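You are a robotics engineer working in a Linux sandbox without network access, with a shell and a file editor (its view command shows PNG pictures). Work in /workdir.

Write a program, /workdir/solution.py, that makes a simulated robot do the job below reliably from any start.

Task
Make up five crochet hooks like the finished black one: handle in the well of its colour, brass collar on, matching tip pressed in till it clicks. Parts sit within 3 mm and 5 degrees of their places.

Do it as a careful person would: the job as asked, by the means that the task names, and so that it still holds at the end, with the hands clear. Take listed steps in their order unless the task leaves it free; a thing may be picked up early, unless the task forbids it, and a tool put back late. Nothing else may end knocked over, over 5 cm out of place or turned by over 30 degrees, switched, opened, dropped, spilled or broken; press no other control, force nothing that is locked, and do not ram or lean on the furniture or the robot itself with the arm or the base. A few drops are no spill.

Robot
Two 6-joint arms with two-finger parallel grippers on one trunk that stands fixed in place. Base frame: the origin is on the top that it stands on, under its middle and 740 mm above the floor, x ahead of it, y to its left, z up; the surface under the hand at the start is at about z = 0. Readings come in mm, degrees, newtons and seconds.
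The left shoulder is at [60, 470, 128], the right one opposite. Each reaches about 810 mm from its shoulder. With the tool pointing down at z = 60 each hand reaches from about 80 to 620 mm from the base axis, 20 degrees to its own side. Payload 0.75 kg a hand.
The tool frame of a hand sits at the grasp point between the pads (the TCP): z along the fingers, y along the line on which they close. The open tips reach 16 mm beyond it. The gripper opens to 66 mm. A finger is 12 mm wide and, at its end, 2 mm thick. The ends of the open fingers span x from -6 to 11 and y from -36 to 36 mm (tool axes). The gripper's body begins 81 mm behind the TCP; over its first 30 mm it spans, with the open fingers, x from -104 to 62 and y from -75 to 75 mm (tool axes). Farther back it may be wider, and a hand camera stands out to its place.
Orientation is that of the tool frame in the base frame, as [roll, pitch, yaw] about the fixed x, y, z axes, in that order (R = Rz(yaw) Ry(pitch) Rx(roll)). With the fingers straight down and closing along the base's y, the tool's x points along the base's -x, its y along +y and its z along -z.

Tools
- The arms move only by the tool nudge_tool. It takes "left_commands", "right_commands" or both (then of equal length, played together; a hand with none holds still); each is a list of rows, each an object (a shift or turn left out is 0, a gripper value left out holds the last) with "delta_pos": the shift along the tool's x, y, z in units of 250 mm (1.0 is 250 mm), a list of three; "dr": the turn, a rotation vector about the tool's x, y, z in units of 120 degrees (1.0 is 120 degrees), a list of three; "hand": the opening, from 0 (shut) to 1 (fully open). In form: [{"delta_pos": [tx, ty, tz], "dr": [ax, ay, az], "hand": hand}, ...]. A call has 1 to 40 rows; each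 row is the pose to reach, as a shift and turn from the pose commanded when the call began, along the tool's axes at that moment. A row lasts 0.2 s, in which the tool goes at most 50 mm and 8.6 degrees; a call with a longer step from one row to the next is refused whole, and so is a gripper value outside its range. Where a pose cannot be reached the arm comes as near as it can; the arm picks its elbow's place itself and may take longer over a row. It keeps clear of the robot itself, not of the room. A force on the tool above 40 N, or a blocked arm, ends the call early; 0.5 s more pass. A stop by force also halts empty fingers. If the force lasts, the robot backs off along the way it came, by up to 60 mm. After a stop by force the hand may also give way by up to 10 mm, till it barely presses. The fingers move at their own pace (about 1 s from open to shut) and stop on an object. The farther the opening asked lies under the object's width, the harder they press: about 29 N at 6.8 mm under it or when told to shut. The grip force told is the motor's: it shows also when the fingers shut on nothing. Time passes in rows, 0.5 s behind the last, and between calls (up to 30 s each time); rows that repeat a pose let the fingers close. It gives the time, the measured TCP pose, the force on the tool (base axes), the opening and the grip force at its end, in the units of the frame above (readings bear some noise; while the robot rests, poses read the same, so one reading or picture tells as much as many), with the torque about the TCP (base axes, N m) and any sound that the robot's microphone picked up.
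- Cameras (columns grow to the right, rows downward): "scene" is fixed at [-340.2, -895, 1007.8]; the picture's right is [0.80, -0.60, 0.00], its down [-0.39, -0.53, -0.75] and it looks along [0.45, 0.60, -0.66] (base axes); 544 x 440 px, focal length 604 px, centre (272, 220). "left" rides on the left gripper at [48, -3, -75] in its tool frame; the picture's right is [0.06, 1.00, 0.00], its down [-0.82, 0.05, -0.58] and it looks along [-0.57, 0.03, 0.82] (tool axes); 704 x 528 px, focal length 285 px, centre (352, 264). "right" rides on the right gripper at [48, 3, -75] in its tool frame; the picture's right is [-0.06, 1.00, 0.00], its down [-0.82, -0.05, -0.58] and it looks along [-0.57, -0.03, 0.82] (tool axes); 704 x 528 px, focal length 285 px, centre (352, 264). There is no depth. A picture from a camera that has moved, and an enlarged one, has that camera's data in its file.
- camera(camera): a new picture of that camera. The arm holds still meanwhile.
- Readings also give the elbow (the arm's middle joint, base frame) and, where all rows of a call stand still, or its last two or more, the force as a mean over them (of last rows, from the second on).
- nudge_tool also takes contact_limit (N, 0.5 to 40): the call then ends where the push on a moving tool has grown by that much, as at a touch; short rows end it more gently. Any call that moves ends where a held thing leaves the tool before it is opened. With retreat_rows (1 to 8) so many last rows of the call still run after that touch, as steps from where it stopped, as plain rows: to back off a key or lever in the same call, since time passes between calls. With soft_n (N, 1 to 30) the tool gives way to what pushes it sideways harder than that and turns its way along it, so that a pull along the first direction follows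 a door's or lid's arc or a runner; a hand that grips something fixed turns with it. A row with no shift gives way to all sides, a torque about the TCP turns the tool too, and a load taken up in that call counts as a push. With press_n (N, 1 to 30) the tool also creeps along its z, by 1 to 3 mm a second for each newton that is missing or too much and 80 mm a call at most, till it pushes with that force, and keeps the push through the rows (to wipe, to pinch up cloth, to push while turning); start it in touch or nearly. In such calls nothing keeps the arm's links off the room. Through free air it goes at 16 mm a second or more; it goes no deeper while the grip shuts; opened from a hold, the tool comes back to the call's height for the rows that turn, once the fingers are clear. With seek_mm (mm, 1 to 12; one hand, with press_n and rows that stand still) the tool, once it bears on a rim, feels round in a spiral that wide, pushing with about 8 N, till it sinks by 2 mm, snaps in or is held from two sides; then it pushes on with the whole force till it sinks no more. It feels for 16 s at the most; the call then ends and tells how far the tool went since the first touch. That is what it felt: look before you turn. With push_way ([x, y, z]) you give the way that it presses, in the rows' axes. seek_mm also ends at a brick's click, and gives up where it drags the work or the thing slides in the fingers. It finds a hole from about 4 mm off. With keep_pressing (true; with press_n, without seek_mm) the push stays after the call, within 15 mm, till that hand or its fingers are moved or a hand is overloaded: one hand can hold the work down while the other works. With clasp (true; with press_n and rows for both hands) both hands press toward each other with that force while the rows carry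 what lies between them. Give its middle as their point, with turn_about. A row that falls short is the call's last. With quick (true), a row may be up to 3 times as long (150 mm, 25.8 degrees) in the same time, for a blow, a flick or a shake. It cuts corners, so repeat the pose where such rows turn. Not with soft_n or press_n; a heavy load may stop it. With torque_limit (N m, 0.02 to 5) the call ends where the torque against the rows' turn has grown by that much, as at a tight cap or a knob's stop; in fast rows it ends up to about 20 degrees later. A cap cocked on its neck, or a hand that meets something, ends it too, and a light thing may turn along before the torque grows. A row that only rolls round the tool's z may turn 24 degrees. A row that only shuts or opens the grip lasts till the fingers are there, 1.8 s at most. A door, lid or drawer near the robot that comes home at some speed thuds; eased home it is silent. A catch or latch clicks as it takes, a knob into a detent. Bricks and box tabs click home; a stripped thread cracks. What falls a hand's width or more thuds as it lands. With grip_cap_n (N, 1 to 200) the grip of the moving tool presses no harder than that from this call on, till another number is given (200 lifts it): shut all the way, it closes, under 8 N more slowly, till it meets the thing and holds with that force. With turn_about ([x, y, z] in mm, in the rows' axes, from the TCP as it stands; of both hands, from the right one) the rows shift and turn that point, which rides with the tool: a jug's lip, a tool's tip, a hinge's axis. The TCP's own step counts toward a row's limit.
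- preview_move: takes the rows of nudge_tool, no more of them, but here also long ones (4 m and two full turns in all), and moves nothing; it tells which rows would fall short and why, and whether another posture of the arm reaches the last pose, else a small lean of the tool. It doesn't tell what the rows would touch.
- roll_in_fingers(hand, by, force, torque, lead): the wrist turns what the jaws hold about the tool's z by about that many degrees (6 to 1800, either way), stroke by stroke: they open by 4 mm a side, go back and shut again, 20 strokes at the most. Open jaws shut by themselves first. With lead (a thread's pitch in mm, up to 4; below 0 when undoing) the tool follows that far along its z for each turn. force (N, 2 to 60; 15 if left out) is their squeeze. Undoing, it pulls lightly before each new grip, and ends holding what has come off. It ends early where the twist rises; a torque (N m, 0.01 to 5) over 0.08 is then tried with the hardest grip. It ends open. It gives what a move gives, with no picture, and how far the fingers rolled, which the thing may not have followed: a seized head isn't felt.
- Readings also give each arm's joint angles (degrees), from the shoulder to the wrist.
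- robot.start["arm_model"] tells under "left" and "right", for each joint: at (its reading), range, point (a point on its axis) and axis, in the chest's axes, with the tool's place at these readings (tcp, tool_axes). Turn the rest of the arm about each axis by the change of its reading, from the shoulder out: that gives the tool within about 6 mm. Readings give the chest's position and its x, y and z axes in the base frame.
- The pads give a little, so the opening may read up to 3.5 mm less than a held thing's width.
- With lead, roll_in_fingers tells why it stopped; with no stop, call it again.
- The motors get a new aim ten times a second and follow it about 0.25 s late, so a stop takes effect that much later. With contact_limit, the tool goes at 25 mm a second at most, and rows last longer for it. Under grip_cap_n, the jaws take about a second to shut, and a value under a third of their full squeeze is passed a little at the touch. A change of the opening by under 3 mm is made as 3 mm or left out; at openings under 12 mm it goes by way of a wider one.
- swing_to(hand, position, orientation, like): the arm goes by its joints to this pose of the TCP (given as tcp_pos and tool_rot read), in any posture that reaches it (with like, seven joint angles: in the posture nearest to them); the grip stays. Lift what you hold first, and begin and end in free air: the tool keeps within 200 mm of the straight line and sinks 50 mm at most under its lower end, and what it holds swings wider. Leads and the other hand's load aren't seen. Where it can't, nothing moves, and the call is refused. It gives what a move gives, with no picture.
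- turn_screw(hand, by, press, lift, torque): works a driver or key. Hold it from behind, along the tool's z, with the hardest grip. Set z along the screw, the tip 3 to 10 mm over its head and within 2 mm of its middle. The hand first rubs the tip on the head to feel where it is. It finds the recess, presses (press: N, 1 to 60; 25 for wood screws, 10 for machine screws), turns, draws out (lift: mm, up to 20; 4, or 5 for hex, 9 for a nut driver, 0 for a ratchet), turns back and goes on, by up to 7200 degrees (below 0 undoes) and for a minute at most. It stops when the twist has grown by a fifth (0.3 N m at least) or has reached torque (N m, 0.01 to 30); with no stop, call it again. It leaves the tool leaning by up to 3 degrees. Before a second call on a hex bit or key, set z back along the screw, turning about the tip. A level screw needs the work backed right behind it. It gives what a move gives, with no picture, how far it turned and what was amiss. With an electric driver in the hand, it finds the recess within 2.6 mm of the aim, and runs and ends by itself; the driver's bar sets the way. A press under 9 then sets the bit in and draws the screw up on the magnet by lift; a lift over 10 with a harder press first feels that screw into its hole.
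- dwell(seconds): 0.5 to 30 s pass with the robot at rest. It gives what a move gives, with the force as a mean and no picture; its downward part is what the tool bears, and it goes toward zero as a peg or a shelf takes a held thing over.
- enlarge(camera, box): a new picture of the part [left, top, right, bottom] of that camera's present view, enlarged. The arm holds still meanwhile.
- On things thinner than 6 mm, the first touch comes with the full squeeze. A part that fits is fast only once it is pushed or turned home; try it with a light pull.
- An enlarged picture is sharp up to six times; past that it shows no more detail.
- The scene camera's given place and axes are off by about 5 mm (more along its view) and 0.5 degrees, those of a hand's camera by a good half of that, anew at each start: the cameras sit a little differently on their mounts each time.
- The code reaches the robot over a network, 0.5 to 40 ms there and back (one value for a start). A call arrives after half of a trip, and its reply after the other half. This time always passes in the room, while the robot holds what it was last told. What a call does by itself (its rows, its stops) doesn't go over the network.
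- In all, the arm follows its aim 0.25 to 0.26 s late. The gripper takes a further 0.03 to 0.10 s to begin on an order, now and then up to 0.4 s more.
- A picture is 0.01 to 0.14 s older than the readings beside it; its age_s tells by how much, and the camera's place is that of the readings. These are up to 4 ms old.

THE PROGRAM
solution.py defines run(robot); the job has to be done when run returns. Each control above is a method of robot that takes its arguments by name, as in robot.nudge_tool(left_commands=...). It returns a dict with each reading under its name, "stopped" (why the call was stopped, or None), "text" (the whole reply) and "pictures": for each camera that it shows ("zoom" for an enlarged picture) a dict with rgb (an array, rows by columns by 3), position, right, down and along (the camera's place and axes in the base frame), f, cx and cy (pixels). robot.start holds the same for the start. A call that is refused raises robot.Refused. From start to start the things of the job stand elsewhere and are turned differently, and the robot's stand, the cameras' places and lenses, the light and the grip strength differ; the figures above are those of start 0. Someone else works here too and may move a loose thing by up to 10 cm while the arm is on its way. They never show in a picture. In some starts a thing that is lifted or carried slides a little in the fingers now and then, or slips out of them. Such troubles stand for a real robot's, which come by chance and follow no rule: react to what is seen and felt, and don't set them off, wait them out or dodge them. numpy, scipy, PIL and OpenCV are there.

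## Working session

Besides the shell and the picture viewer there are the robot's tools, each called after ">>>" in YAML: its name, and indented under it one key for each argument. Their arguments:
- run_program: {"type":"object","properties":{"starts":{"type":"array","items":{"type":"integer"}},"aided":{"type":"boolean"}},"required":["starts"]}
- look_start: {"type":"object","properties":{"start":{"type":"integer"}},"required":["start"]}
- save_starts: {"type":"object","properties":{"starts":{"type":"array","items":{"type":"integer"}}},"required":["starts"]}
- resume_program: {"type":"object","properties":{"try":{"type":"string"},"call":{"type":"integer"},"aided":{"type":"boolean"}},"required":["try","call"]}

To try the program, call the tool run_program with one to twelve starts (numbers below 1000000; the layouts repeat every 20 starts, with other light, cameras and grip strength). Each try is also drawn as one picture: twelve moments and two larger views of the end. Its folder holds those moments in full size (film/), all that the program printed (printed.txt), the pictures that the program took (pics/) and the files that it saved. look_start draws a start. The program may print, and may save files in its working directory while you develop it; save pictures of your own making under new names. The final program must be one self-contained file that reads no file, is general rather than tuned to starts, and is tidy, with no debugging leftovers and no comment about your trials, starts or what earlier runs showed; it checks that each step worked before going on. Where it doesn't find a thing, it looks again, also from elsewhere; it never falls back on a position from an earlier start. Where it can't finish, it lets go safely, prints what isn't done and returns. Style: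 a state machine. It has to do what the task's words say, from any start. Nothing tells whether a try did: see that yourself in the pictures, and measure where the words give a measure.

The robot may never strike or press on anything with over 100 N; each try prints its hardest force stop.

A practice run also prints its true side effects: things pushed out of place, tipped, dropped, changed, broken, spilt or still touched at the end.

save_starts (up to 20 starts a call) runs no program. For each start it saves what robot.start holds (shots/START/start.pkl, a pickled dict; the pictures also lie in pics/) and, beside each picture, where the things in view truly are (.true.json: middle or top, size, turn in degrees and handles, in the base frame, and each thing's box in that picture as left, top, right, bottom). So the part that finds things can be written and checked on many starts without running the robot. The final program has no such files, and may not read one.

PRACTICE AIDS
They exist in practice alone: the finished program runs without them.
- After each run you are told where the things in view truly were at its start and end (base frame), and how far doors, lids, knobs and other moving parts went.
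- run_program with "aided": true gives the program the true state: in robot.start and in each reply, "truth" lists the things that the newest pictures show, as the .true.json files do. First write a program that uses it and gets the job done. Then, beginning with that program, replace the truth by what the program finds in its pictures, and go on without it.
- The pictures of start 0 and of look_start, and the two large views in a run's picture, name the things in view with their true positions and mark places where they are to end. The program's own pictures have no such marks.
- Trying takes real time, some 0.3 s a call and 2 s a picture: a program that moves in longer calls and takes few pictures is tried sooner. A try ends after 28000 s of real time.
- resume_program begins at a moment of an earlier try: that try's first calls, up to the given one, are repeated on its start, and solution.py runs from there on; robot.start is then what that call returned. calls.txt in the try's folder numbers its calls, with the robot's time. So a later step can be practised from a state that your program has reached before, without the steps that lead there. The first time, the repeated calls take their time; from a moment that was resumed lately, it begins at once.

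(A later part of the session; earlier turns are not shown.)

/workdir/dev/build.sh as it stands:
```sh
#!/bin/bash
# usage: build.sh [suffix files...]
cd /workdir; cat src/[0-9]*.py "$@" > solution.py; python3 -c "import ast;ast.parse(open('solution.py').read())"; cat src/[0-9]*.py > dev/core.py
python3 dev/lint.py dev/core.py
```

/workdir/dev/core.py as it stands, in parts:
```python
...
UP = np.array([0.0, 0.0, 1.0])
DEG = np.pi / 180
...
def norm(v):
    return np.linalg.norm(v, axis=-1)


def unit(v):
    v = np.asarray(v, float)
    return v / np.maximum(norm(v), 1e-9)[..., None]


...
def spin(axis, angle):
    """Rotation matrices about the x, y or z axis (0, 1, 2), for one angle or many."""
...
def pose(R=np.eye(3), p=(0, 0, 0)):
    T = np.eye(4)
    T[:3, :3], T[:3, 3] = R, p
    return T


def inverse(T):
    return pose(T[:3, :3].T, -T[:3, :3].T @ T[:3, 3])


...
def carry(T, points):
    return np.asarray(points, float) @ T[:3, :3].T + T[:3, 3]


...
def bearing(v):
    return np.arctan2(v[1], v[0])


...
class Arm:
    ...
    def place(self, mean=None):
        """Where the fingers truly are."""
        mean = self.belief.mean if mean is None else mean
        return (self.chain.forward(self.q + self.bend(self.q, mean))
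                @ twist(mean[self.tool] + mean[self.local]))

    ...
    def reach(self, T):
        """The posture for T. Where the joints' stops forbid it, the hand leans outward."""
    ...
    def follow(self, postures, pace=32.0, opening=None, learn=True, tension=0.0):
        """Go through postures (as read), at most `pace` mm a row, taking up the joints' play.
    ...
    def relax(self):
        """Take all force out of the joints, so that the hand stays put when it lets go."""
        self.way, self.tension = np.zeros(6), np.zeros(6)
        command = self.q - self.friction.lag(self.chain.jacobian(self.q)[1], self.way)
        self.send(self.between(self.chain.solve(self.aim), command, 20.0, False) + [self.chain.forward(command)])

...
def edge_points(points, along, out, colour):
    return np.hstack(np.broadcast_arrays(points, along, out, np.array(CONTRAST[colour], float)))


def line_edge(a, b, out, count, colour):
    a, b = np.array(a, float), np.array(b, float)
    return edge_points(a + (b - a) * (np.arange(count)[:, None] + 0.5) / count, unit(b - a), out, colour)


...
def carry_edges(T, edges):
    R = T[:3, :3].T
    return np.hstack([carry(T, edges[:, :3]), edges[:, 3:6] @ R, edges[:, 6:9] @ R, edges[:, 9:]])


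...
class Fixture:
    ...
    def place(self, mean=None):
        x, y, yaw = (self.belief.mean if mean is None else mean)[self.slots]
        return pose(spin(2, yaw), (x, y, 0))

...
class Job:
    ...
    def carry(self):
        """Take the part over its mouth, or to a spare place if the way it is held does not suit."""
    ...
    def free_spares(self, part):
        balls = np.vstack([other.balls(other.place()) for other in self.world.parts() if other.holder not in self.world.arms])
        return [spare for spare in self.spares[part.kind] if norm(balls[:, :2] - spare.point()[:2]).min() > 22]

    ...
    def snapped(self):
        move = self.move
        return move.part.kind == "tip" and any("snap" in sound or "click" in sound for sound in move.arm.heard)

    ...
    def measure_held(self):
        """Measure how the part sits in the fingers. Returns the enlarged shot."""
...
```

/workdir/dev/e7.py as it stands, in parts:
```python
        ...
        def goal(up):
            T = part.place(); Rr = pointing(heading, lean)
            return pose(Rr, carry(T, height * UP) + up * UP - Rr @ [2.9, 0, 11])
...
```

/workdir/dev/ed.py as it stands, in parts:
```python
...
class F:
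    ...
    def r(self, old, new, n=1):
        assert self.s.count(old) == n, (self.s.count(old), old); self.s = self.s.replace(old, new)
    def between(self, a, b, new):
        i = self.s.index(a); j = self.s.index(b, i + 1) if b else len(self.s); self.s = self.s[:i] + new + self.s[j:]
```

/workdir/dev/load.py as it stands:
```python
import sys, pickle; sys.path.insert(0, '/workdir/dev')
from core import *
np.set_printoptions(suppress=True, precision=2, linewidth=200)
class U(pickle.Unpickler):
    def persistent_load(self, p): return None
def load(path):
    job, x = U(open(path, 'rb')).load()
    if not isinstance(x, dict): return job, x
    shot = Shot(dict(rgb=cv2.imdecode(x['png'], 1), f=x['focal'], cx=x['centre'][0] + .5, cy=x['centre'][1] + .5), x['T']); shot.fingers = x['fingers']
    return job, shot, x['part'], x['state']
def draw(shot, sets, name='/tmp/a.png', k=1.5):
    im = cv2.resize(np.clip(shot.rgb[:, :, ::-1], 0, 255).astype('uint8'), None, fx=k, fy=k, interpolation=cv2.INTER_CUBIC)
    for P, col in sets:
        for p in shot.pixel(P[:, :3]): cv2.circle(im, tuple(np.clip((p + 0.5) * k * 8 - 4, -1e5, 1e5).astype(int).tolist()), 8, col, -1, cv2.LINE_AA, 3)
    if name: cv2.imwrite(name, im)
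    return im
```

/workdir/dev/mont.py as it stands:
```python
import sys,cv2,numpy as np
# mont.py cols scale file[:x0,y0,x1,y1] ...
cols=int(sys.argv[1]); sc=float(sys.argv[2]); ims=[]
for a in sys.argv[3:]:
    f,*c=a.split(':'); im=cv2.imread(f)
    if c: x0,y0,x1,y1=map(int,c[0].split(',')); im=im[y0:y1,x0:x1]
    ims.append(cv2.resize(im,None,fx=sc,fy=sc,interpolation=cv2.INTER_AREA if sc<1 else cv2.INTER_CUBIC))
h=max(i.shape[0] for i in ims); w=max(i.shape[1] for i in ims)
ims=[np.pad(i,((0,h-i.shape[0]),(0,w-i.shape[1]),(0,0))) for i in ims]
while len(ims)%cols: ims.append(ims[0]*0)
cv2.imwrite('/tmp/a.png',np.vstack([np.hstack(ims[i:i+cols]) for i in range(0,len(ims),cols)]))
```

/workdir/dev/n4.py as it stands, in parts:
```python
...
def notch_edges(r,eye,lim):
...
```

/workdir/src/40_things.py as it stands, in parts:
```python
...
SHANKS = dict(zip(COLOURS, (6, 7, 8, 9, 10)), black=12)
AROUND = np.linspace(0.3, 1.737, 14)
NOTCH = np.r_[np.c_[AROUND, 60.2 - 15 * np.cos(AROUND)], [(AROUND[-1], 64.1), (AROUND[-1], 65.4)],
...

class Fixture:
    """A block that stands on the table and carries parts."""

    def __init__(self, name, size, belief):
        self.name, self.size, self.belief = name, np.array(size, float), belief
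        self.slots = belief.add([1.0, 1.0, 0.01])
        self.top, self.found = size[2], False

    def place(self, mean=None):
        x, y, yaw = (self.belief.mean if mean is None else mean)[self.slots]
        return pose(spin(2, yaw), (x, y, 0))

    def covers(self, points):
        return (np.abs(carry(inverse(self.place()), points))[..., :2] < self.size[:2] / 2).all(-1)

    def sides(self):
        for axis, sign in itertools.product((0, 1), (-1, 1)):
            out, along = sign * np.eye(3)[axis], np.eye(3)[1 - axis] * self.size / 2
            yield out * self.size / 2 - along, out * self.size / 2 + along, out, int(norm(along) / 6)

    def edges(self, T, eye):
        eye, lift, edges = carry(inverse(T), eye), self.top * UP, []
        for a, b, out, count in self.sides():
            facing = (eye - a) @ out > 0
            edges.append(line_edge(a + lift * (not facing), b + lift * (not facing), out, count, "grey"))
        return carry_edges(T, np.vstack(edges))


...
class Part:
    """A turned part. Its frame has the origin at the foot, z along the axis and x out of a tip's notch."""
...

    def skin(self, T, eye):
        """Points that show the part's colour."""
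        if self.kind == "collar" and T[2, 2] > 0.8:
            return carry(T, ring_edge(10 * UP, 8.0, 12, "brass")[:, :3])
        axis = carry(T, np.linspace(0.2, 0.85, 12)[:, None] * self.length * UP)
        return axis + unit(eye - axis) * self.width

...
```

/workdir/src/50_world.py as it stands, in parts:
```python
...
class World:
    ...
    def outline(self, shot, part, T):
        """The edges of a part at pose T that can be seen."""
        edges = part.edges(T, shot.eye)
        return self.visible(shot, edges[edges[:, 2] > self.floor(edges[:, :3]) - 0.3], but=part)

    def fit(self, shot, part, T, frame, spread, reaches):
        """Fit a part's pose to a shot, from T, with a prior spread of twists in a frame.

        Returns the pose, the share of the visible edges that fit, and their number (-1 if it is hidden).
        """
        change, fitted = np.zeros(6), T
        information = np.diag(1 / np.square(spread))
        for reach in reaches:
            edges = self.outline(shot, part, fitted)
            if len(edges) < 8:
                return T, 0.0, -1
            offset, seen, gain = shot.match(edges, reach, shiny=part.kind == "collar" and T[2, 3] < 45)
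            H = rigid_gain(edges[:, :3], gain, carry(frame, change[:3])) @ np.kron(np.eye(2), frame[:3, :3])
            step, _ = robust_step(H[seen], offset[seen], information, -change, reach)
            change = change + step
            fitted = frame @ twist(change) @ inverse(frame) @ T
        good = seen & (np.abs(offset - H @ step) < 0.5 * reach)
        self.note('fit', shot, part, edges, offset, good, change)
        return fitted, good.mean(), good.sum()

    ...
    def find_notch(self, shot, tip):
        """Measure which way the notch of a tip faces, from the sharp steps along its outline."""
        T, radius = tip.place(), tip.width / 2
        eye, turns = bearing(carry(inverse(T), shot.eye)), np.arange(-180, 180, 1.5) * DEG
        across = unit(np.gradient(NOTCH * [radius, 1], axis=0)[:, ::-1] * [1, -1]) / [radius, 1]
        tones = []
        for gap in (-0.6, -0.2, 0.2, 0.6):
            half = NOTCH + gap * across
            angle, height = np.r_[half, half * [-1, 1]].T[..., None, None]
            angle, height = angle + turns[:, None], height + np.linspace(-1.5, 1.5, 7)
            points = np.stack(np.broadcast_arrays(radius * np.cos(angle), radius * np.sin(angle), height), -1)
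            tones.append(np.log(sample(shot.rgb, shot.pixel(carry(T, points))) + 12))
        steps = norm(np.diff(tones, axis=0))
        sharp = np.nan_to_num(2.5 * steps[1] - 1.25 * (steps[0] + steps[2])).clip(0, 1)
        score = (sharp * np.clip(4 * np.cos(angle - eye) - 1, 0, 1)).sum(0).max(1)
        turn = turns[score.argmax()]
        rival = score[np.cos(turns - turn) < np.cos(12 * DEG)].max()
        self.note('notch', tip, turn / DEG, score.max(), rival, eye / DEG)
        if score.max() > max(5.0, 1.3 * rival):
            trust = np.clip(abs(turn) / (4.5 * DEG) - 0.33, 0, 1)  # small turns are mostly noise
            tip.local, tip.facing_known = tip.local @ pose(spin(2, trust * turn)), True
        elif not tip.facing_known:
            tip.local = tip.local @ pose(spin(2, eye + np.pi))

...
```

```bash
cd /workdir/dev; cp -r ../src src_030; python3 - <<'E'
from ed import *
with F('40') as f:
    f.r('''    def skin(self, T, eye):''','''    def notch_edges(self, T, eye):
        """The edges of a tip around its notch: the slope, the lip, and the sides where they are whole."""
        view, radius = carry(inverse(T), eye), self.width / 2
        edges = []
        for side, (level, drop, first) in itertools.product((-1, 1), ((*SLOPE, 0.6), (*LIP, 0.05))):
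            angles = np.linspace(first, 1.6, 12)
            out, around = spin(2, side * (angles + WIDER))[..., :2].transpose(2, 0, 1)
            along = unit(side * radius * around + np.outer(drop * np.sin(angles), UP))
            points = radius * out + np.outer(level - drop * np.cos(angles), UP)
            edges.append(edge_points(points, along, np.cross(along, out), "any")[out @ unit(view * [1, 1, 0]) > 0.3])
        for side in (-1, 1):
            out = spin(2, bearing(view) + side * np.arccos(radius / norm(view[:2])))[:, 0]
            line = line_edge(radius * out + 38 * UP, radius * out + 68 * UP, out, 20, "any")
            low, high = (level - drop * out[0] for level, drop in (SLOPE, LIP))
            edges.append(line[(line[:, 2] < low - 1.2) | (line[:, 2] > high + 1.2) | (out[0] < -0.25)])
        return carry_edges(T, np.vstack(edges))

    def skin(self, T, eye):''')
    f.between('AROUND = np.linspace','\n\n\nclass Fixture','''SLOPE, LIP = (60.2, 15.0), (66.25, 3.3)  # the faces of a tip's notch: height at the axis, drop to the front
AROUND, WIDER = np.linspace(0.3, 1.737, 14), 0.035
NOTCH = np.r_[np.c_[AROUND, SLOPE[0] - SLOPE[1] * np.cos(AROUND)], [(AROUND[-1], 64.1), (AROUND[-1], 65.4)],
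              np.c_[AROUND, LIP[0] - LIP[1] * np.cos(AROUND)][::-2]] + [WIDER, 0]  # half its outline: angle, height''')
with F('50') as f:
    f.r('def fit(self, shot, part, T, frame, spread, reaches):','def fit(self, shot, part, T, frame, spread, reaches, model=None):')
    f.r('''            edges = self.outline(shot, part, fitted)
            if len(edges) < 8:''','''            edges = model(fitted, shot.eye) if model else self.outline(shot, part, fitted)
            if len(edges) < 8:''')
    f.r('''            trust = np.clip(abs(turn) / (4.5 * DEG) - 0.33, 0, 1)  # small turns are mostly noise
            tip.local, tip.facing_known = tip.local @ pose(spin(2, trust * turn)), True
''','''            rough, spread = T @ pose(spin(2, turn)), [0.3, 0.3, 0.7, 1e-4, 1e-4, 4 * DEG]
            fine = self.fit(shot, tip, rough, rough, spread, (5, 3, 2, 2), tip.notch_edges)[0]
            tip.local, tip.facing_known = tip.local @ pose(spin(2, bearing(fine[:3, 0] @ T[:3, :3]))), True
''')
E
cat ed.py; sed -n 1,14p ../src/40_things.py; ./build.sh dev/dbg.py; cat > n5.py <<'E'
from load import *
D=pickle.load(open('/tmp/notch.pkl','rb'))
class W(World):
    def __init__(s): pass
    def note(s,k,*a):
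        if k=='notch': s.r=a[1:]
w=W(); R=[]
for i,(s,c,col,T,shot,err,hold,lean) in enumerate(D):
    shot.rgb=shot.rgb.astype('float32')
    tip=Part('tip',col); tip.local=T.copy(); tip.facing_known=False
    w.find_notch(shot,tip)
    R.append((int(s),c,tip.width,tip.facing_known,err,w.r[0],bearing((inverse(T)@tip.local)[:3,0])/DEG,w.r[3])); shot.rgb=None
R=np.array(R,float); ok=R[:,3]>0
def st(x): return 'mean %.2f rms %.2f mad %.2f p95 %.2f max %.1f'%(x.mean(),np.sqrt((x**2).mean()),1.48*np.median(np.abs(x)),np.percentile(np.abs(x),95),np.abs(x).max())
e=R[:,6]-R[:,4]; print(st(e[ok]))
e2=e.copy()
for s in np.unique(R[:,0]): e2[R[:,0]==s]-=np.median(e[ok&(R[:,0]==s)])
print(st(e2[ok])); print(R[ok&(np.abs(e)>2.6)]); print(R[~ok])
E
python3 n5.py
```

```text
"""Checked edits: from ed import *; with F('60') as f: f.r(old, new); f.between(start, end, new)"""
import glob
class F:
    def __init__(self, key): self.p = key if '/' in key else glob.glob('/workdir/src/%s*' % key)[0]
    def __enter__(self): self.s = open(self.p).read(); return self
    def __exit__(self, t, *a):
        if t is None: open(self.p, 'w').write(self.s)
    def r(self, old, new, n=1):
        assert self.s.count(old) == n, (self.s.count(old), old); self.s = self.s.replace(old, new)
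    def between(self, a, b, new):
        i = self.s.index(a); j = self.s.index(b, i + 1) if b else len(self.s); self.s = self.s[:i] + new + self.s[j:]

# ---------------------------------------------------------------- the things of the job

WELL_DEPTH, BOARD_TOP, STEM = 28.0, 19.0, 11.5
SEATS = {"handle": 0.0, "collar": 90.0, "tip": 90.5}  # a part's foot above the handle's foot
SHANKS = dict(zip(COLOURS, (6, 7, 8, 9, 10)), black=12)
SLOPE, LIP = (60.2, 15.0), (66.25, 3.3)  # the faces of a tip's notch: height at the axis, drop to the front
AROUND, WIDER = np.linspace(0.3, 1.737, 14), 0.035
NOTCH = np.r_[np.c_[AROUND, SLOPE[0] - SLOPE[1] * np.cos(AROUND)], [(AROUND[-1], 64.1), (AROUND[-1], 65.4)],
              np.c_[AROUND, LIP[0] - LIP[1] * np.cos(AROUND)][::-2]] + [WIDER, 0]  # half its outline: angle, height


class Fixture:
    """A block that stands on the table and carries parts."""
mean -0.08 rms 1.08 mad 1.02 p95 2.10 max 4.1
mean -0.01 rms 0.74 mad 0.73 p95 1.45 max 2.7
[[1012.    411.     10.      1.      0.99   -1.5    -3.06  -45.3 ]
 [2000.    570.      9.      1.      0.92   -1.5    -1.75 -124.07]
 [2000.    706.      6.      1.      0.52   -3.     -2.68 -123.71]
 [2000.    710.      6.      1.      1.29   -3.     -1.86 -122.48]
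 [2002.    711.      6.      1.      2.61    0.     -0.14   40.11]]
[[1006.    603.      7.      0.   -101.65  -99.   -121.79   58.21]
 [1006.    607.      7.      0.     20.34   19.5     0.   -180.  ]
 [1006.    610.      7.      0.     20.3    21.      0.01 -179.99]
 [1012.    561.      6.      0.      0.94    7.5   166.58  -13.42]
 [1012.    565.      6.      0.      1.14   -7.5   166.37  -13.63]
 [1012.    569.      6.      0.      0.97   -1.5   166.34  -13.66]
 [2000.    520.     10.      0.     10.01    9.     57.3  -122.7 ]
 [2000.    524.     10.      0.      9.87   10.5    57.44 -122.56]
 [2000.    527.     10.      0.      9.59   10.5    57.46 -122.54]]
```

```bash
cd /workdir/dev; python3 - <<'E'
from ed import *
with F('60') as f:
    f.r('''part.place()[:2, 2] / DEG, arm.heard)
        return self.release
''','''part.place()[:2, 2] / DEG, arm.heard)
        return self.face if self.snapped() else self.release

    def face(self):
        """See that the notch of the seated tip faces like the black one; if not, turn the tip."""
        arm, part = self.move.arm, self.move.part
        arm.relax()
        for _ in range(3):
            self.measure_held()
            turn = bearing(part.place()[:3, 0] @ self.move.goal.place()[:3, :3])
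            self.world.note('facing', turn / DEG, part.place()[:2, 2] / DEG)
            if abs(turn) < 2 * DEG:
                break
            arm.follow([arm.reach(part.place() @ pose(spin(2, -turn)) @ inverse(part.local))], learn=False)
        return self.release
''')
with F('50') as f:
    f.r("(0, 5, -5, 10) + (15, 20, 25) * (part.kind != \"collar\")","(0, 5, -5, 10) + (-10, 15, 20, 25) * (part.kind != \"collar\")")
with F('/workdir/dev/dbg.py') as f: pass
E
./build.sh dev/dbg.py; cat only.py; cat sum.py; rm -rf ../runs/026* ../runs/028*; df -h /workdir | tail -1
```

```text
_ONLY = ('red', 'purple')
import sys,re,glob
import numpy as np
# one line per start: transfers with entering tries; s = snap, ! = thud; {..} = in-hand change before contact
for d in sorted(glob.glob('/workdir/runs/%s_start*' % sys.argv[1])):
    out=[]; cur=None; st=None
    for l in open(d+'/log.txt'):
        m=re.search(r"STATE (\w+) (?:\('(\w)\w+', '(\w)\w+ (\w)\w+'\)|None) call (\d+)",l)
        if m:
            st=m[1]
            if st=='approach': cur=[m[2]+':'+m[3]+m[4].upper(),0,'']; out.append(cur); held=None
            if st=='search': out.append(['?',1,''])
            if cur and st=='enter': cur[1]+=1
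        elif cur and "heard: snap" in l and 's' not in cur[2]: cur[2]+='s'
        elif cur and "heard: thud" in l and '!' not in cur[2]: cur[2]+='!'
        elif 'TROUBLE' in l: out.append(['<'+l.split('TROUBLE')[1].strip()[:70]+'>',1,''])
        elif cur and l.strip().startswith('held'):
            a=[np.array(x.split(),float) for x in re.findall(r'\[(.*?)\]',l)]
            if cur[1]==0 and np.abs(a[0]-(np.array([2.9,0,10.5]) if held is None else held)).max()>(4 if held is None else 2): cur[2]+='{%.0f,%.0f}'%(a[0][0],a[0][2])
            held=a[0]
        elif cur and l.strip().startswith('notch'):
            v=list(map(float,l.split()[3:]))
            if v[1]<=max(5,1.3*v[2]): cur[2]+='~'
            elif abs(v[0])>5: cur[2]+='{%.0fdeg}'%v[0]
    print(d.split('_')[-1],' '.join(a+('x%d'%b if b!=1 else '')+c for a,b,c in out))
/dev/vda        252G  5.3G   76G   7% /
```

>>> run_program:
  starts: [1009,1015,1012]
  aided: true

```text
start 1009: the program crashed; ended at 584 s after 406 calls; force stops 0; side effects: hook tip purple is still touched; picture: runs/030_start1009/film.png
truly, at the start (base frame, mm): hook stand middle [275.0, -146.0, 20.0], turned -138.0 degrees; hook handle middle [369.0, 163.0, 57.0], turned -99.0 degrees; brass collar middle [261.0, -369.0, 25.0], turned -90.0 degrees; hook handle middle [284.0, 207.0, 57.0], turned -99.0 degrees; brass collar middle [261.0, -417.0, 25.0], turned -90.0 degrees; hook handle middle [266.0, 88.0, 57.0], turned -99.0 degrees; brass collar middle [261.0, -465.0, 25.0], turned -90.0 degrees; hook handle middle [359.0, 104.0, 57.0], turned -99.0 degrees; brass collar middle [261.0, -513.0, 25.0], turned -90.0 degrees; hook handle middle [275.0, 148.0, 57.0], turned -99.0 degrees; brass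 collar middle [261.0, -561.0, 25.0], turned -90.0 degrees; hook tip middle [326.0, -465.0, 46.0], turned -90.0 degrees; hook tip middle [381.0, -500.0, 46.0], turned -90.0 degrees; hook tip middle [326.0, -535.0, 46.0], turned -90.0 degrees; hook tip middle [326.0, -395.0, 46.0], turned -90.0 degrees; hook tip middle [381.0, -430.0, 46.0], turned -90.0 degrees
truly, at the end (base frame, mm): hook stand middle [275.0, -147.0, 20.0], turned -138.0 degrees; hook handle middle [372.0, -76.0, 62.0], turned -145.0 degrees; brass collar middle [300.0, -140.0, 107.0], turned -36.0 degrees; hook handle middle [337.0, -107.0, 62.0], turned -127.0 degrees; brass collar middle [265.0, -173.0, 107.0], turned -14.0 degrees; hook handle middle [301.0, -140.0, 62.0], turned -61.0 degrees; brass collar middle [229.0, -204.0, 107.0], turned 3.0 degrees; hook handle middle [265.0, -172.0, 62.0], turned 164.0 degrees; brass collar middle [372.0, -76.0, 107.0], turned 35.0 degrees; brass collar middle [337.0, -108.0, 107.0], turned 32.0 degrees; hook tip middle [325.0, -465.0, 46.0], turned -90.0 degrees; hook tip middle [380.0, -500.0, 46.0], turned -90.0 degrees; hook tip middle [325.0, -535.0, 46.0], turned -90.0 degrees; hook tip middle [325.0, -395.0, 46.0], turned -90.0 degrees; hook tip middle [379.0, -430.0, 73.0], turned -90.0 degrees; hook tip board middle [315.0, -465.0, 10.0], turned -90.0 degrees
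Traceback (most recent call last):
  File "solution.py", line 1818, in run
    try: _run(robot)
         ~~~~^^^^^^^
  File "solution.py", line 1816, in _run
    job.run()
    ~~~~~~~^^
  File "solution.py", line 1227, in run
    state = state()
  File "solution.py", line 1345, in carry
    for goal in [move.goal] * suits + self.free_spares(part):
                ~~~~~~~~~~~~^~~~~~~
TypeError: can't multiply sequence by non-int of type 'numpy.bool'

start 1015: the program crashed; ended at 540 s after 401 calls; force stops 0; side effects: hook tip purple is still touched; picture: runs/030_start1015/film.png
truly, at the start (base frame, mm): hook stand middle [293.0, -60.0, 20.0], turned 2.0 degrees; hook handle middle [385.0, 202.0, 57.0], turned -95.0 degrees; brass collar middle [268.0, -314.0, 25.0], turned -90.0 degrees; hook handle middle [298.0, 239.0, 57.0], turned -95.0 degrees; brass collar middle [268.0, -362.0, 25.0], turned -90.0 degrees; hook handle middle [288.0, 119.0, 57.0], turned -95.0 degrees; brass collar middle [267.0, -410.0, 25.0], turned -90.0 degrees; hook handle middle [380.0, 142.0, 57.0], turned -95.0 degrees; brass collar middle [267.0, -458.0, 25.0], turned -90.0 degrees; hook handle middle [293.0, 179.0, 57.0], turned -95.0 degrees; brass collar middle [267.0, -506.0, 25.0], turned -90.0 degrees; hook tip middle [332.0, -410.0, 46.0], turned -90.0 degrees; hook tip middle [387.0, -446.0, 46.0], turned -90.0 degrees; hook tip middle [332.0, -480.0, 46.0], turned -90.0 degrees; hook tip middle [333.0, -340.0, 46.0], turned -90.0 degrees; hook tip middle [388.0, -376.0, 46.0], turned -90.0 degrees
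truly, at the end (base frame, mm): hook stand middle [293.0, -60.0, 20.0], turned 2.0 degrees; hook handle middle [173.0, -51.0, 62.0], turned -156.0 degrees; brass collar middle [221.0, -50.0, 107.0], turned -35.0 degrees; hook handle middle [221.0, -50.0, 62.0], turned -175.0 degrees; brass collar middle [173.0, -52.0, 107.0], turned -34.0 degrees; hook handle middle [317.0, -47.0, 62.0], turned -125.0 degrees; hook handle middle [365.0, -46.0, 62.0], turned -94.0 degrees; hook tip middle [332.0, -410.0, 46.0], turned -90.0 degrees; hook tip middle [387.0, -446.0, 46.0], turned -90.0 degrees; hook tip middle [332.0, -480.0, 46.0], turned -90.0 degrees; hook tip middle [333.0, -340.0, 46.0], turned -90.0 degrees; hook tip middle [388.0, -376.0, 75.0], turned -91.0 degrees; hook tip board middle [322.0, -410.0, 10.0], turned -90.0 degrees; finished crochet hook middle [413.0, -45.0, 95.0], turned 2.0 degrees; handle board middle [338.0, 175.0, 10.0], turned -95.0 degrees
Traceback (most recent call last):
  File "solution.py", line 1818, in run
    try: _run(robot)
         ~~~~^^^^^^^
  File "solution.py", line 1816, in _run
    job.run()
    ~~~~~~~^^
  File "solution.py", line 1227, in run
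    state = state()
  File "solution.py", line 1345, in carry
    for goal in [move.goal] * suits + self.free_spares(part):
                ~~~~~~~~~~~~^~~~~~~
TypeError: can't multiply sequence by non-int of type 'numpy.bool'

start 1012: the program crashed; ended at 591 s after 408 calls; force stops 0; side effects: hook tip purple is still touched; picture: runs/030_start1012/film.png
truly, at the start (base frame, mm): hook stand middle [317.0, -115.0, 20.0], turned -95.0 degrees; hook handle middle [360.0, 190.0, 57.0], turned -96.0 degrees; brass collar middle [275.0, -318.0, 25.0], turned -90.0 degrees; hook handle middle [273.0, 229.0, 57.0], turned -96.0 degrees; brass collar middle [275.0, -366.0, 25.0], turned -90.0 degrees; hook handle middle [261.0, 109.0, 57.0], turned -96.0 degrees; brass collar middle [274.0, -414.0, 25.0], turned -90.0 degrees; hook handle middle [354.0, 130.0, 57.0], turned -96.0 degrees; brass collar middle [274.0, -462.0, 25.0], turned -90.0 degrees; hook handle middle [267.0, 169.0, 57.0], turned -96.0 degrees; brass collar middle [274.0, -510.0, 25.0], turned -90.0 degrees; hook tip middle [339.0, -415.0, 46.0], turned -90.0 degrees; hook tip middle [394.0, -450.0, 46.0], turned -90.0 degrees; hook tip middle [339.0, -485.0, 46.0], turned -90.0 degrees; hook tip middle [340.0, -345.0, 46.0], turned -90.0 degrees; hook tip middle [395.0, -380.0, 46.0], turned -90.0 degrees
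truly, at the end (base frame, mm): hook stand middle [317.0, -115.0, 20.0], turned -95.0 degrees; hook handle middle [339.0, 4.0, 62.0], turned -85.0 degrees; brass collar middle [323.0, -188.0, 107.0], turned -13.0 degrees; hook handle middle [335.0, -44.0, 62.0], turned -105.0 degrees; brass collar middle [327.0, -140.0, 107.0], turned -112.0 degrees; hook handle middle [331.0, -92.0, 62.0], turned -151.0 degrees; brass collar middle [339.0, 4.0, 107.0], turned -115.0 degrees; hook handle middle [327.0, -140.0, 62.0], turned -154.0 degrees; brass collar middle [336.0, -44.0, 107.0], turned -70.0 degrees; hook handle middle [322.0, -188.0, 62.0], turned 116.0 degrees; brass collar middle [331.0, -92.0, 107.0], turned -58.0 degrees; hook tip middle [339.0, -415.0, 46.0], turned -90.0 degrees; hook tip middle [393.0, -450.0, 46.0], turned -90.0 degrees; hook tip middle [338.0, -484.0, 46.0], turned -90.0 degrees; hook tip middle [339.0, -345.0, 46.0], turned -90.0 degrees; hook tip middle [393.0, -380.0, 73.0], turned -90.0 degrees
approach: the brass collar is not where it was
Traceback (most recent call last):
  File "solution.py", line 1818, in run
    try: _run(robot)
         ~~~~^^^^^^^
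  File "solution.py", line 1816, in _run
    job.run()
    ~~~~~~~^^
  File "solution.py", line 1227, in run
    state = state()
  File "solution.py", line 1345, in carry
    for goal in [move.goal] * suits + self.free_spares(part):
                ~~~~~~~~~~~~^~~~~~~
TypeError: can't multiply sequence by non-int of type 'numpy.bool'
```

```bash
cd /workdir/dev; python3 - <<'E'
from ed import *
with F('60') as f:
    f.r("for goal in [move.goal] * suits + self.free_spares(part):","for goal in ([move.goal] if suits else []) + self.free_spares(part):")
E
./build.sh dev/dbg.py; grep -nE "[\]\)] \* (\(|[a-z_]+\b)" core.py | grep -vE "DEG|UP" | cut -c1-170; python3 sum.py 030; grep -n -B14 -A22 TROUBLE ../runs/030_start1012/log.txt | cut -c1-220
```

```text
start1009 r:gH l:rH r:bH l:yH r:pH r:bC r:bC r:bCx2 r:bC r:bC r:pTx0
start1012 l:rH l:yH r:gH r:bH r:pH r:bCx0 <the brass collar is not where it was> ? r:bC r:bC r:bC r:bC r:bCx2 r:pTx0
start1015 l:rH l:yH l:bH l:gH l:pHx2 r:bC r:bC r:bCx2 r:bC r:bCx2 r:pTx0
378-    mv r t 314.2 n 4 at [ 326.17 -187.57  102.04] lag [ 0.    1.08  0.53  0.15 -0.23  0.08] F [-0.6 -0.1 -1.4] w 32.5 0.1   
379-    mv r t 317.0 n 11 at [ 325.72 -187.63  147.93] lag [ 0.02  2.26  1.12  0.28 -0.57  0.55] F [ 0.6  0.8 -7.3] w 32.5 0.0   
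380-   STATE check ('right', 'purple handle') call 202
381-   fix right stand False 1.0 0.84 [ 320.34 -118.61   -1.67]
382-   fix right tip board False 0.81 0.79 [ 328.18 -419.88    1.55]
383-   fit v0204.jpg purple handle share 0.93 58 bias 0.07 [-0.31  0.13  0.2 ] [ 0.15 -0.25 -0.  ]
384-   STATE choose ('right', 'purple handle') call 204
385-   plan right brass collar purple 1.19 [ 0.  0. -1.]
386-   STATE approach ('right', 'brass collar') call 204
387-   travel right 675.81 [23.41 35.12]
388-    mv r t 326.6 n 38 at [ 280.07 -321.67   82.93] lag [-0.04 -0.26  0.18 -0.07 -0.29  0.11] F [1.6 1.4 6.2] w 35.5 0.1   
389-   fix right tip board False 1.0 3.99 [ 328.24 -419.8     1.55]
390-   fit v0207.jpg brass collar share 0.0 46 bias -0.84 [0. 0. 0.] [0. 0. 0.]
391-   fit v0207.jpg brass collar share 0.02 46 bias -0.76 [0.92 0.38 0.01] [-0.  0.  0.]
392:   TROUBLE the brass collar is not where it was
393-   STATE recover ('right', 'brass collar') call 207
394-    mv r t 329.1 n 9 at [ 278.63 -323.45  114.1 ] lag [-0.08  1.27  1.21 -0.01 -0.3   0.02] F [ 0.1  1.3 -8.3] w 35.5 0.1   
395-   STATE choose None call 208
396-   STATE search None call 208
397-   travel right 222.98 [32.36 73.  ]
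398-    mv r t 331.9 n 11 at [ 303.34 -363.8   254.99] lag [-0.1   1.37  1.22 -0.03 -0.26  0.12] F [ 0.1  1.2 -8.2] w 66.0 0.1   
399-   fix right tip board False 1.0 1.08 [ 327.95 -419.39    1.55]
400-   fix right stand False 1.0 1.88 [ 320.03 -118.21   -1.67]
401-   travel right 163.92 [73. 73.]
402-    mv r t 334.6 n 10 at [ 247.79 -281.18  256.72] lag [-0.26  1.15  1.01  0.04 -0.02 -0.35] F [ 1.9  0.9 -4.1] w 66.0 0.1   
403-   fix right stand False 1.0 1.01 [ 320.06 -118.34   -1.67]
404-   fix right tip board False 1.0 6.03 [ 328.35 -418.9     1.55]
405-   fit v0211.jpg brass collar share 0.91 46 bias -0.29 [-0.13  0.9  -0.1 ] [ 0.4  -0.46  0.  ]
406-   fit v0214.jpg brass collar share 0.96 46 bias -0.3 [-0.25  0.   -0.13] [-0.28 -0.53 -0.  ]
407-   fit v0211.jpg brass collar share 0.34 35 bias -0.15 [-0.68  2.08  0.02] [ 0.01  0.46 -1.01]
408-   fit v0214.jpg brass collar share 0.35 37 bias 0.1 [ 0.3  -2.42  0.02] [-0.02 -0.47 -1.61]
409-   fit v0211.jpg brass collar share 0.34 38 bias -0.14 [0.1  0.97 0.02] [ 0.02  0.42 -0.52]
410-   fit v0214.jpg brass collar share 0.36 36 bias 0.08 [0.25 1.57 0.01] [-0.01 -0.39 -1.14]
411-   fit v0211.jpg brass collar share 0.38 21 bias 0.56 [ 0.49 -3.88  0.01] [-0.   -0.13 -1.24]
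412-   fit v0211.jpg brass collar share 0.28 32 bias -0.97 [1.29 4.29 0.02] [ 0.   -0.06 -5.52]
413-   fit v0211.jpg brass collar share 0.42 31 bias 0.04 [ 0.3  -3.05  0.02] [0.02 0.49 7.88]
414-   fit v0214.jpg brass collar share 0.35 37 bias 0.07 [ 0.22 -1.21  0.01] [-0.02 -0.57  0.24]
```

```bash
cd /workdir/dev; d=../runs/030_start1012; ls $d | grep -E "020[0-9]|021[0-9]|022[0-3]"; sed -n 415,470p $d/log.txt | grep -v "fit v021[14]" | cut -c1-200; grep found $d/log.txt | cut -c1-200; python3 mont.py 2 0.65 $d/v0207.jpg $d/v0214.jpg
```

```text
j0204.pkl
j0207.pkl
j0208.pkl
j0214.pkl
s0203.pkl
s0204.pkl
s0207.pkl
s0210.pkl
s0211.pkl
s0213.pkl
s0214.pkl
s0216.pkl
s0218.pkl
s0220.pkl
v0204.jpg
v0207.jpg
v0211.jpg
v0214.jpg
v0216.jpg
v0218.jpg
v0220.jpg
   found brass collar [ 312.19 -350.79   25.  ] [-0.01  0.    1.  ] [2.16]
   STATE choose None call 214
   plan right brass collar purple 1.27 [ 0.  0. -1.]
   STATE approach ('right', 'brass collar') call 214
   travel right 337.76 [73.   24.83]
    mv r t 344.3 n 19 at [ 315.49 -352.08   81.9 ] lag [-0.1  -0.04  0.08  0.2   0.03 -0.35] F [0.3 1.1 6.7] w 35.0 0.0   
   fit v0216.jpg brass collar share 0.91 45 bias -0.25 [ 0.05  0.58 -0.23] [-0.21 -1.16  0.  ]
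    mv r t 346.4 n 7 at [ 315.29 -350.71   55.71] lag [-0.39  0.07  0.03  0.44  0.   -0.58] F [3.  0.8 6.7] w 35.0 0.1   
   fit v0218.jpg brass collar share 0.84 77 bias -0.22 [-0.04  0.26 -0.32] [-0.18 -0.37  0.  ]
    mv r t 348.6 n 8 at [ 314.65 -350.76   44.24] lag [-0.14 -0.14  0.25  0.08 -0.11 -0.38] F [ 1.1 -1.   6.3] w 35.0 0.0   
   fit v0220.jpg brass collar share 0.77 79 bias -0.02 [ 0.08  0.06 -0.13] [ 0.23 -0.17  0.  ]
    mv r t 350.2 n 5 at [ 315.27 -350.13   38.98] lag [-0.13 -0.18  0.3  -0.08  0.07  0.11] F [-2.1 -1.3  4.6] w 35.0 0.1   
   STATE take ('right', 'brass collar') call 221
    mv r t 352.0 n 4 at [ 314.98 -350.13   37.99] lag [-0.08 -0.01  0.33 -0.13  0.    0.19] F [-3.8 -2.7  4.1] w 16.6 32.1   
    mv r t 354.3 n 9 at [ 313.21 -350.93   64.57] lag [-0.12  1.74  1.12  0.16 -0.62 -0.03] F [-0.6  0.6 -9.5] w 16.6 31.4   
   fit v0225.jpg brass collar share 0.94 53 bias -0.01 [-0.32  0.    0.12] [-0.36 -0.61 -0.01]
   held brass collar [ 2.25  0.   11.13] [ 0.02 -0.01 -1.  ]
   STATE carry ('right', 'brass collar') call 225
   travel right 1234.64 [13.71 28.69]
    mv r t 362.1 n 32 at [ 324.58 -189.05  170.72] lag [-0.14  1.86  0.21  0.09 -0.04  0.1 ] F [11.1 12.   2.8] w 15.9 31.9   
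   STATE line_up ('right', 'brass collar') call 227
   found red handle [362.31 180.94  57.  ] [ 0. -0.  1.] [1.53, 1.53]
   found yellow handle [277.15 222.63  57.  ] [-0.  0.  1.] [1.52]
   found green handle [261.12 103.61  57.  ] [-0.01 -0.    1.  ] [1.45]
   found blue handle [354.48 121.38  57.  ] [-0.   -0.01  1.  ] [1.49]
   found purple handle [269.03 163.39  57.  ] [-0.   -0.01  1.  ] [1.48]
   found red tip [ 342.85 -417.43   45.99] [-0.02 -0.01  1.  ] [1.55]
   found yellow tip [ 394.9  -456.6    45.99] [-0.03  0.    1.  ] [1.55]
   found green tip [ 337.47 -487.52   46.  ] [-0.01 -0.    1.  ] [1.55, 1.49]
   found blue tip [ 348.19 -347.23   46.  ] [0. 0. 1.] [1.4, 1.34]
   found purple tip [ 400.47 -386.47   46.  ] [-0.01 -0.    1.  ] [1.55, 1.4]
   found brass collar [ 284.8  -316.54   25.  ] [-0.  0.  1.] [1.26, 1.23, 1.23, 1.28, 1.28]
   found brass collar [ 281.18 -364.55   25.  ] [-0. -0.  1.] [1.26, 1.23, 1.23, 1.28]
   found brass collar [ 270.52 -508.8    25.  ] [-0.01  0.01  1.  ] [1.26, 1.23, 1.23]
   found brass collar [ 274.16 -460.84   25.  ] [-0.01  0.    1.  ] [1.23, 1.23]
   found brass collar [ 277.66 -412.51   25.  ] [-0.   -0.01  1.  ] [1.23]
   found brass collar [ 312.19 -350.79   25.  ] [-0.01  0.    1.  ] [2.16]
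```

View /tmp/a.png

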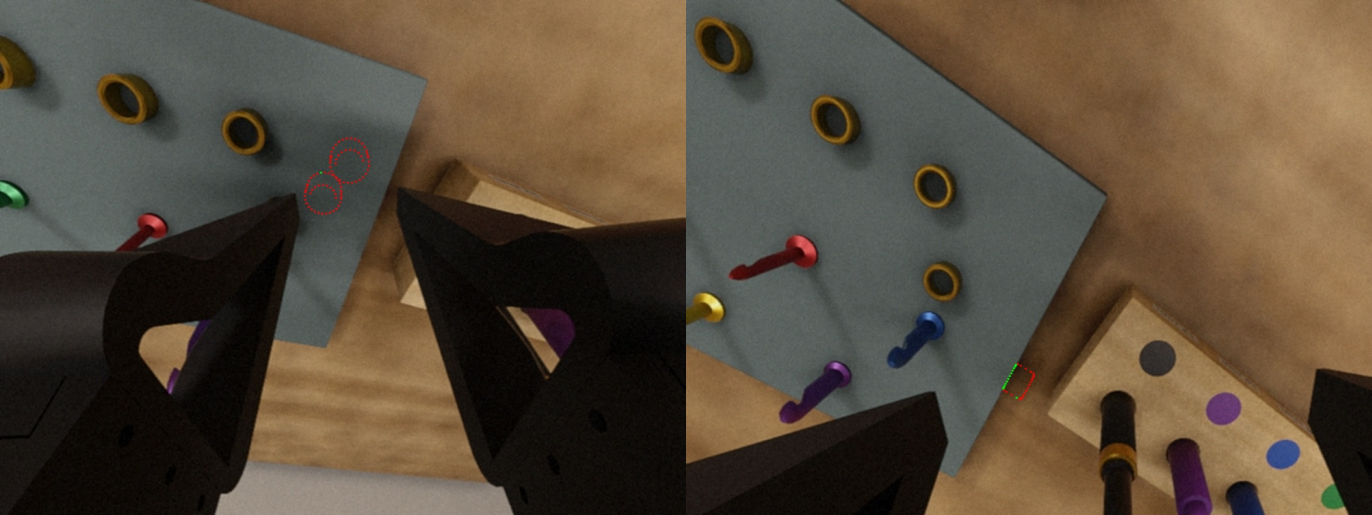

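>>> run_program:
  starts: [1009,1015,1012]
  aided: true

```text
start 1009: the program ran to its end; ended at 879 s after 664 calls; force stops 0; side effects: none; picture: runs/031_start1009/film.png
truly, at the start (base frame, mm): hook stand middle [275.0, -146.0, 20.0], turned -138.0 degrees; hook handle middle [369.0, 163.0, 57.0], turned -99.0 degrees; brass collar middle [261.0, -369.0, 25.0], turned -90.0 degrees; hook handle middle [284.0, 207.0, 57.0], turned -99.0 degrees; brass collar middle [261.0, -417.0, 25.0], turned -90.0 degrees; hook handle middle [266.0, 88.0, 57.0], turned -99.0 degrees; brass collar middle [261.0, -465.0, 25.0], turned -90.0 degrees; hook handle middle [359.0, 104.0, 57.0], turned -99.0 degrees; brass collar middle [261.0, -513.0, 25.0], turned -90.0 degrees; hook handle middle [275.0, 148.0, 57.0], turned -99.0 degrees; brass collar middle [261.0, -561.0, 25.0], turned -90.0 degrees; hook tip middle [326.0, -465.0, 46.0], turned -90.0 degrees; hook tip middle [381.0, -500.0, 46.0], turned -90.0 degrees; hook tip middle [326.0, -535.0, 46.0], turned -90.0 degrees; hook tip middle [326.0, -395.0, 46.0], turned -90.0 degrees; hook tip middle [381.0, -430.0, 46.0], turned -90.0 degrees
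truly, at the end (base frame, mm): hook stand middle [275.0, -147.0, 20.0], turned -138.0 degrees; hook handle middle [372.0, -76.0, 62.0], turned -149.0 degrees; brass collar middle [300.0, -140.0, 107.0], turned -19.0 degrees; hook handle middle [336.0, -108.0, 62.0], turned -127.0 degrees; brass collar middle [265.0, -172.0, 107.0], turned -11.0 degrees; hook handle middle [300.0, -140.0, 62.0], turned -64.0 degrees; brass collar middle [229.0, -204.0, 107.0], turned 8.0 degrees; hook handle middle [265.0, -172.0, 62.0], turned 163.0 degrees; brass collar middle [373.0, -76.0, 107.0], turned 34.0 degrees; brass collar middle [336.0, -108.0, 107.0], turned 31.0 degrees; hook tip middle [373.0, -75.0, 140.0], turned -139.0 degrees; hook tip middle [337.0, -108.0, 140.0], turned -139.0 degrees; hook tip middle [301.0, -140.0, 140.0], turned -138.0 degrees; hook tip middle [265.0, -172.0, 140.0], turned -139.0 degrees; hook tip middle [229.0, -204.0, 140.0], turned -137.0 degrees; hook tip board middle [311.0, -465.0, 10.0], turned -90.0 degrees
line_up: the purple tip has moved in the fingers

start 1015: the program ran to its end; ended at 881 s after 685 calls; force stops 0; side effects: none; picture: runs/031_start1015/film.png
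truly, at the start (base frame, mm): hook stand middle [293.0, -60.0, 20.0], turned 2.0 degrees; hook handle middle [385.0, 202.0, 57.0], turned -95.0 degrees; brass collar middle [268.0, -314.0, 25.0], turned -90.0 degrees; hook handle middle [298.0, 239.0, 57.0], turned -95.0 degrees; brass collar middle [268.0, -362.0, 25.0], turned -90.0 degrees; hook handle middle [288.0, 119.0, 57.0], turned -95.0 degrees; brass collar middle [267.0, -410.0, 25.0], turned -90.0 degrees; hook handle middle [380.0, 142.0, 57.0], turned -95.0 degrees; brass collar middle [267.0, -458.0, 25.0], turned -90.0 degrees; hook handle middle [293.0, 179.0, 57.0], turned -95.0 degrees; brass collar middle [267.0, -506.0, 25.0], turned -90.0 degrees; hook tip middle [332.0, -410.0, 46.0], turned -90.0 degrees; hook tip middle [387.0, -446.0, 46.0], turned -90.0 degrees; hook tip middle [332.0, -480.0, 46.0], turned -90.0 degrees; hook tip middle [333.0, -340.0, 46.0], turned -90.0 degrees; hook tip middle [388.0, -376.0, 46.0], turned -90.0 degrees
truly, at the end (base frame, mm): hook stand middle [293.0, -60.0, 20.0], turned 2.0 degrees; hook handle middle [173.0, -51.0, 62.0], turned -155.0 degrees; brass collar middle [268.0, -49.0, 107.0], turned -41.0 degrees; hook handle middle [221.0, -50.0, 62.0], turned -110.0 degrees; brass collar middle [173.0, -51.0, 107.0], turned -31.0 degrees; hook handle middle [269.0, -49.0, 62.0], turned -95.0 degrees; brass collar middle [317.0, -47.0, 107.0], turned -35.0 degrees; hook handle middle [317.0, -48.0, 62.0], turned -124.0 degrees; brass collar middle [364.0, -46.0, 107.0], turned -51.0 degrees; hook handle middle [365.0, -46.0, 62.0], turned -95.0 degrees; brass collar middle [221.0, -50.0, 107.0], turned -15.0 degrees; hook tip middle [173.0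, -51.0, 140.0], turned 0.0 degrees; hook tip middle [221.0, -50.0, 140.0], turned 1.0 degrees; hook tip middle [269.0, -49.0, 140.0], turned 1.0 degrees; hook tip middle [317.0, -48.0, 140.0], turned 2.0 degrees; hook tip middle [365.0, -46.0, 140.0], turned 3.0 degrees

start 1012: the program ran to its end; ended at 802 s after 601 calls; force stops 0; side effects: none; picture: runs/031_start1012/film.png
truly, at the start (base frame, mm): hook stand middle [317.0, -115.0, 20.0], turned -95.0 degrees; hook handle middle [360.0, 190.0, 57.0], turned -96.0 degrees; brass collar middle [275.0, -318.0, 25.0], turned -90.0 degrees; hook handle middle [273.0, 229.0, 57.0], turned -96.0 degrees; brass collar middle [275.0, -366.0, 25.0], turned -90.0 degrees; hook handle middle [261.0, 109.0, 57.0], turned -96.0 degrees; brass collar middle [274.0, -414.0, 25.0], turned -90.0 degrees; hook handle middle [354.0, 130.0, 57.0], turned -96.0 degrees; brass collar middle [274.0, -462.0, 25.0], turned -90.0 degrees; hook handle middle [267.0, 169.0, 57.0], turned -96.0 degrees; brass collar middle [274.0, -510.0, 25.0], turned -90.0 degrees; hook tip middle [339.0, -415.0, 46.0], turned -90.0 degrees; hook tip middle [394.0, -450.0, 46.0], turned -90.0 degrees; hook tip middle [339.0, -485.0, 46.0], turned -90.0 degrees; hook tip middle [340.0, -345.0, 46.0], turned -90.0 degrees; hook tip middle [395.0, -380.0, 46.0], turned -90.0 degrees
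truly, at the end (base frame, mm): hook stand middle [317.0, -115.0, 20.0], turned -95.0 degrees; hook handle middle [339.0, 3.0, 62.0], turned -84.0 degrees; brass collar middle [322.0, -188.0, 107.0], turned -61.0 degrees; hook handle middle [335.0, -44.0, 62.0], turned -102.0 degrees; brass collar middle [326.0, -140.0, 107.0], turned -100.0 degrees; hook handle middle [331.0, -92.0, 62.0], turned -150.0 degrees; brass collar middle [339.0, 4.0, 107.0], turned -117.0 degrees; hook handle middle [327.0, -140.0, 62.0], turned -151.0 degrees; brass collar middle [335.0, -44.0, 107.0], turned -60.0 degrees; hook handle middle [322.0, -188.0, 62.0], turned 105.0 degrees; brass collar middle [331.0, -93.0, 107.0], turned -60.0 degrees; hook tip middle [339.0, 4.0, 140.0], turned -95.0 degrees; hook tip middle [335.0, -44.0, 140.0], turned -96.0 degrees; hook tip middle [331.0, -92.0, 140.0], turned -94.0 degrees; hook tip middle [327.0, -140.0, 140.0], turned -95.0 degrees; hook tip middle [323.0, -188.0, 140.0], turned -96.0 degrees
line_up: the blue tip has moved in the fingers
```

```bash
cd /workdir/dev; python3 sum.py 031; grep -hE "facing" ../runs/031*/log.txt; grep -B12 -A6 TROUBLE ../runs/031_start1009/log.txt | cut -c1-200; grep -B12 -A6 TROUBLE ../runs/031_start1012/log.txt | cut -c1-200
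```

```text
start1009 r:gH l:rH r:bH l:yH{5,13} r:pH r:bC r:bC r:bC r:bCx2 r:bCx3 r:pT{10deg}s <the purple tip has moved in the fingers> r:bTs r:gTs r:yTs r:rTs
start1012 l:rH l:yH r:gH r:bH{10,13} r:pH r:bC r:bC r:bC r:bC r:bCx3 r:pTs r:bT{18deg}~s <the blue tip has moved in the fingers> r:gTs r:yTs r:rT~~~s~
start1015 l:rH l:yH l:bH l:gH l:pH r:bC r:bC r:bC r:bCx3 r:bCx3 r:pTx2s r:bTs r:gTx3s r:yTs r:rTx2s
   facing 2.64 [1.74 0.91]
   facing 0.63 [1.75 0.92]
   facing -0.15 [2.06 1.67]
   facing 0.64 [0.78 0.97]
   facing -0.71 [1.56 2.64]
   facing -0.82 [0.7  1.43]
   facing 0.82 [1.63 1.37]
   facing 1.73 [2.07 1.19]
   facing 1.58 [1.4 0.8]
   facing 0.47 [0.59 1.64]
   facing 0.22 [0.11 1.07]
   facing 0.95 [0.54 1.25]
   facing -0.73 [-1.5  -2.79]
   facing 0.11 [0.56 1.03]
   facing 0.06 [0.17 1.42]
   facing -1.14 [0.5  0.62]
   fit v0425.jpg purple tip share 0.96 55 bias 0.01 [ 0.07 -0.07  0.23] [ 0.   -0.   -1.69]
   held purple tip [ 2.14 -0.03  9.98] [ 0.    0.01 -1.  ]
   STATE carry ('right', 'purple tip') call 425
   travel right 442.96 [19.7  32.23]
    mv r t 605.0 n 16 at [ 228.18 -209.07  189.34] lag [-0.21  1.74  0.84 -0.13 -0.11 -0.17] F [ 1.1  1.5 -8.7] w 8.7 24.9   
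   STATE line_up ('right', 'purple tip') call 426
   fix right stand False 0.99 1.37 [ 273.38 -150.22   -2.42]
   fix right tip board False 1.0 1.86 [ 311.23 -469.56    1.56]
   fit v0428.jpg purple tip share 0.9 30 bias 0.0 [-0.05  0.09  0.03] [-0.31 -0.12 -0.  ]
   notch purple tip 10.5 19.49 7.24 -52.03
   fit v0428.jpg purple tip share 1.0 52 bias 0.01 [ 0.12 -0.13  0.31] [ 0.   -0.   -1.25]
   held purple tip [ 2.09  0.05 10.01] [ 0.01  0.   -1.  ]
   TROUBLE the purple tip has moved in the fingers
   STATE recover ('right', 'purple tip') call 428
    mv r t 606.7 n 4 at [ 228.01 -208.47  189.51] lag [-0.22  1.73  0.68 -0.08 -0.03 -0.17] F [ 2.   0.9 -7.1] w 8.7 24.5   
    mv r t 608.2 n 5 at [ 227.78 -208.78  196.18] lag [-0.17  1.64  0.81 -0.15 -0.41 -0.15] F [ 0.6 -1.8 -7.7] w 8.7 25.1   
   fix right stand False 0.99 0.18 [ 273.9  -150.57   -2.42]
   fix right tip board False 1.0 0.13 [ 310.94 -469.65    1.56]
   fit v0432.jpg purple tip share 0.93 28 bias 0.01 [-0.13  0.03  0.19] [-0.1   0.13 -0.  ]
   notch blue tip 1.5 13.46 6.37 -45.22
   fit v0433.jpg blue tip share 0.75 55 bias -0.14 [-0.03  0.11 -0.2 ] [-0.    0.   -2.33]
   held blue tip [ 1.85 -0.   10.52] [-0.01  0.01 -1.  ]
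   STATE carry ('right', 'blue tip') call 433
   travel right 589.39 [19.49 33.85]
    mv r t 604.4 n 29 at [ 328.43 -143.11  193.53] lag [-0.05  2.35 -0.16 -0.07  0.17  0.22] F [10.9 13.9  3.9] w 7.5 32.2   
   STATE line_up ('right', 'blue tip') call 435
   fix right stand False 0.99 0.31 [ 320.1  -118.59   -1.67]
   fit v0437.jpg blue tip share 1.0 28 bias -0.04 [-0.83 -0.08  0.37] [-0.08 -0.87  0.  ]
   notch blue tip 18.0 12.84 7.37 -44.65
   fit v0437.jpg blue tip share 0.88 52 bias -0.0 [ 0.13 -0.23  0.1 ] [-0.    0.   -1.48]
   held blue tip [ 1.02 -0.08 10.88] [ 0.01  0.01 -1.  ]
   TROUBLE the blue tip has moved in the fingers
   STATE recover ('right', 'blue tip') call 437
    mv r t 606.0 n 4 at [ 328.03 -142.97  193.47] lag [-0.04  2.3  -0.08 -0.07  0.15  0.22] F [10.  12.   3.5] w 7.5 31.9   
    mv r t 607.3 n 4 at [ 327.06 -144.16  199.8 ] lag [-0.    2.4   0.46 -0.15  0.27  0.31] F [-0.3 -1.5 -8.5] w 7.5 31.6   
   fix right stand False 0.99 0.32 [ 320.18 -118.62   -1.67]
   fit v0441.jpg blue tip share 1.0 26 bias 0.01 [-0.04  0.05  0.07] [-0.09  0.05 -0.  ]
   notch blue tip 6.0 12.81 9.88 -61.3
```

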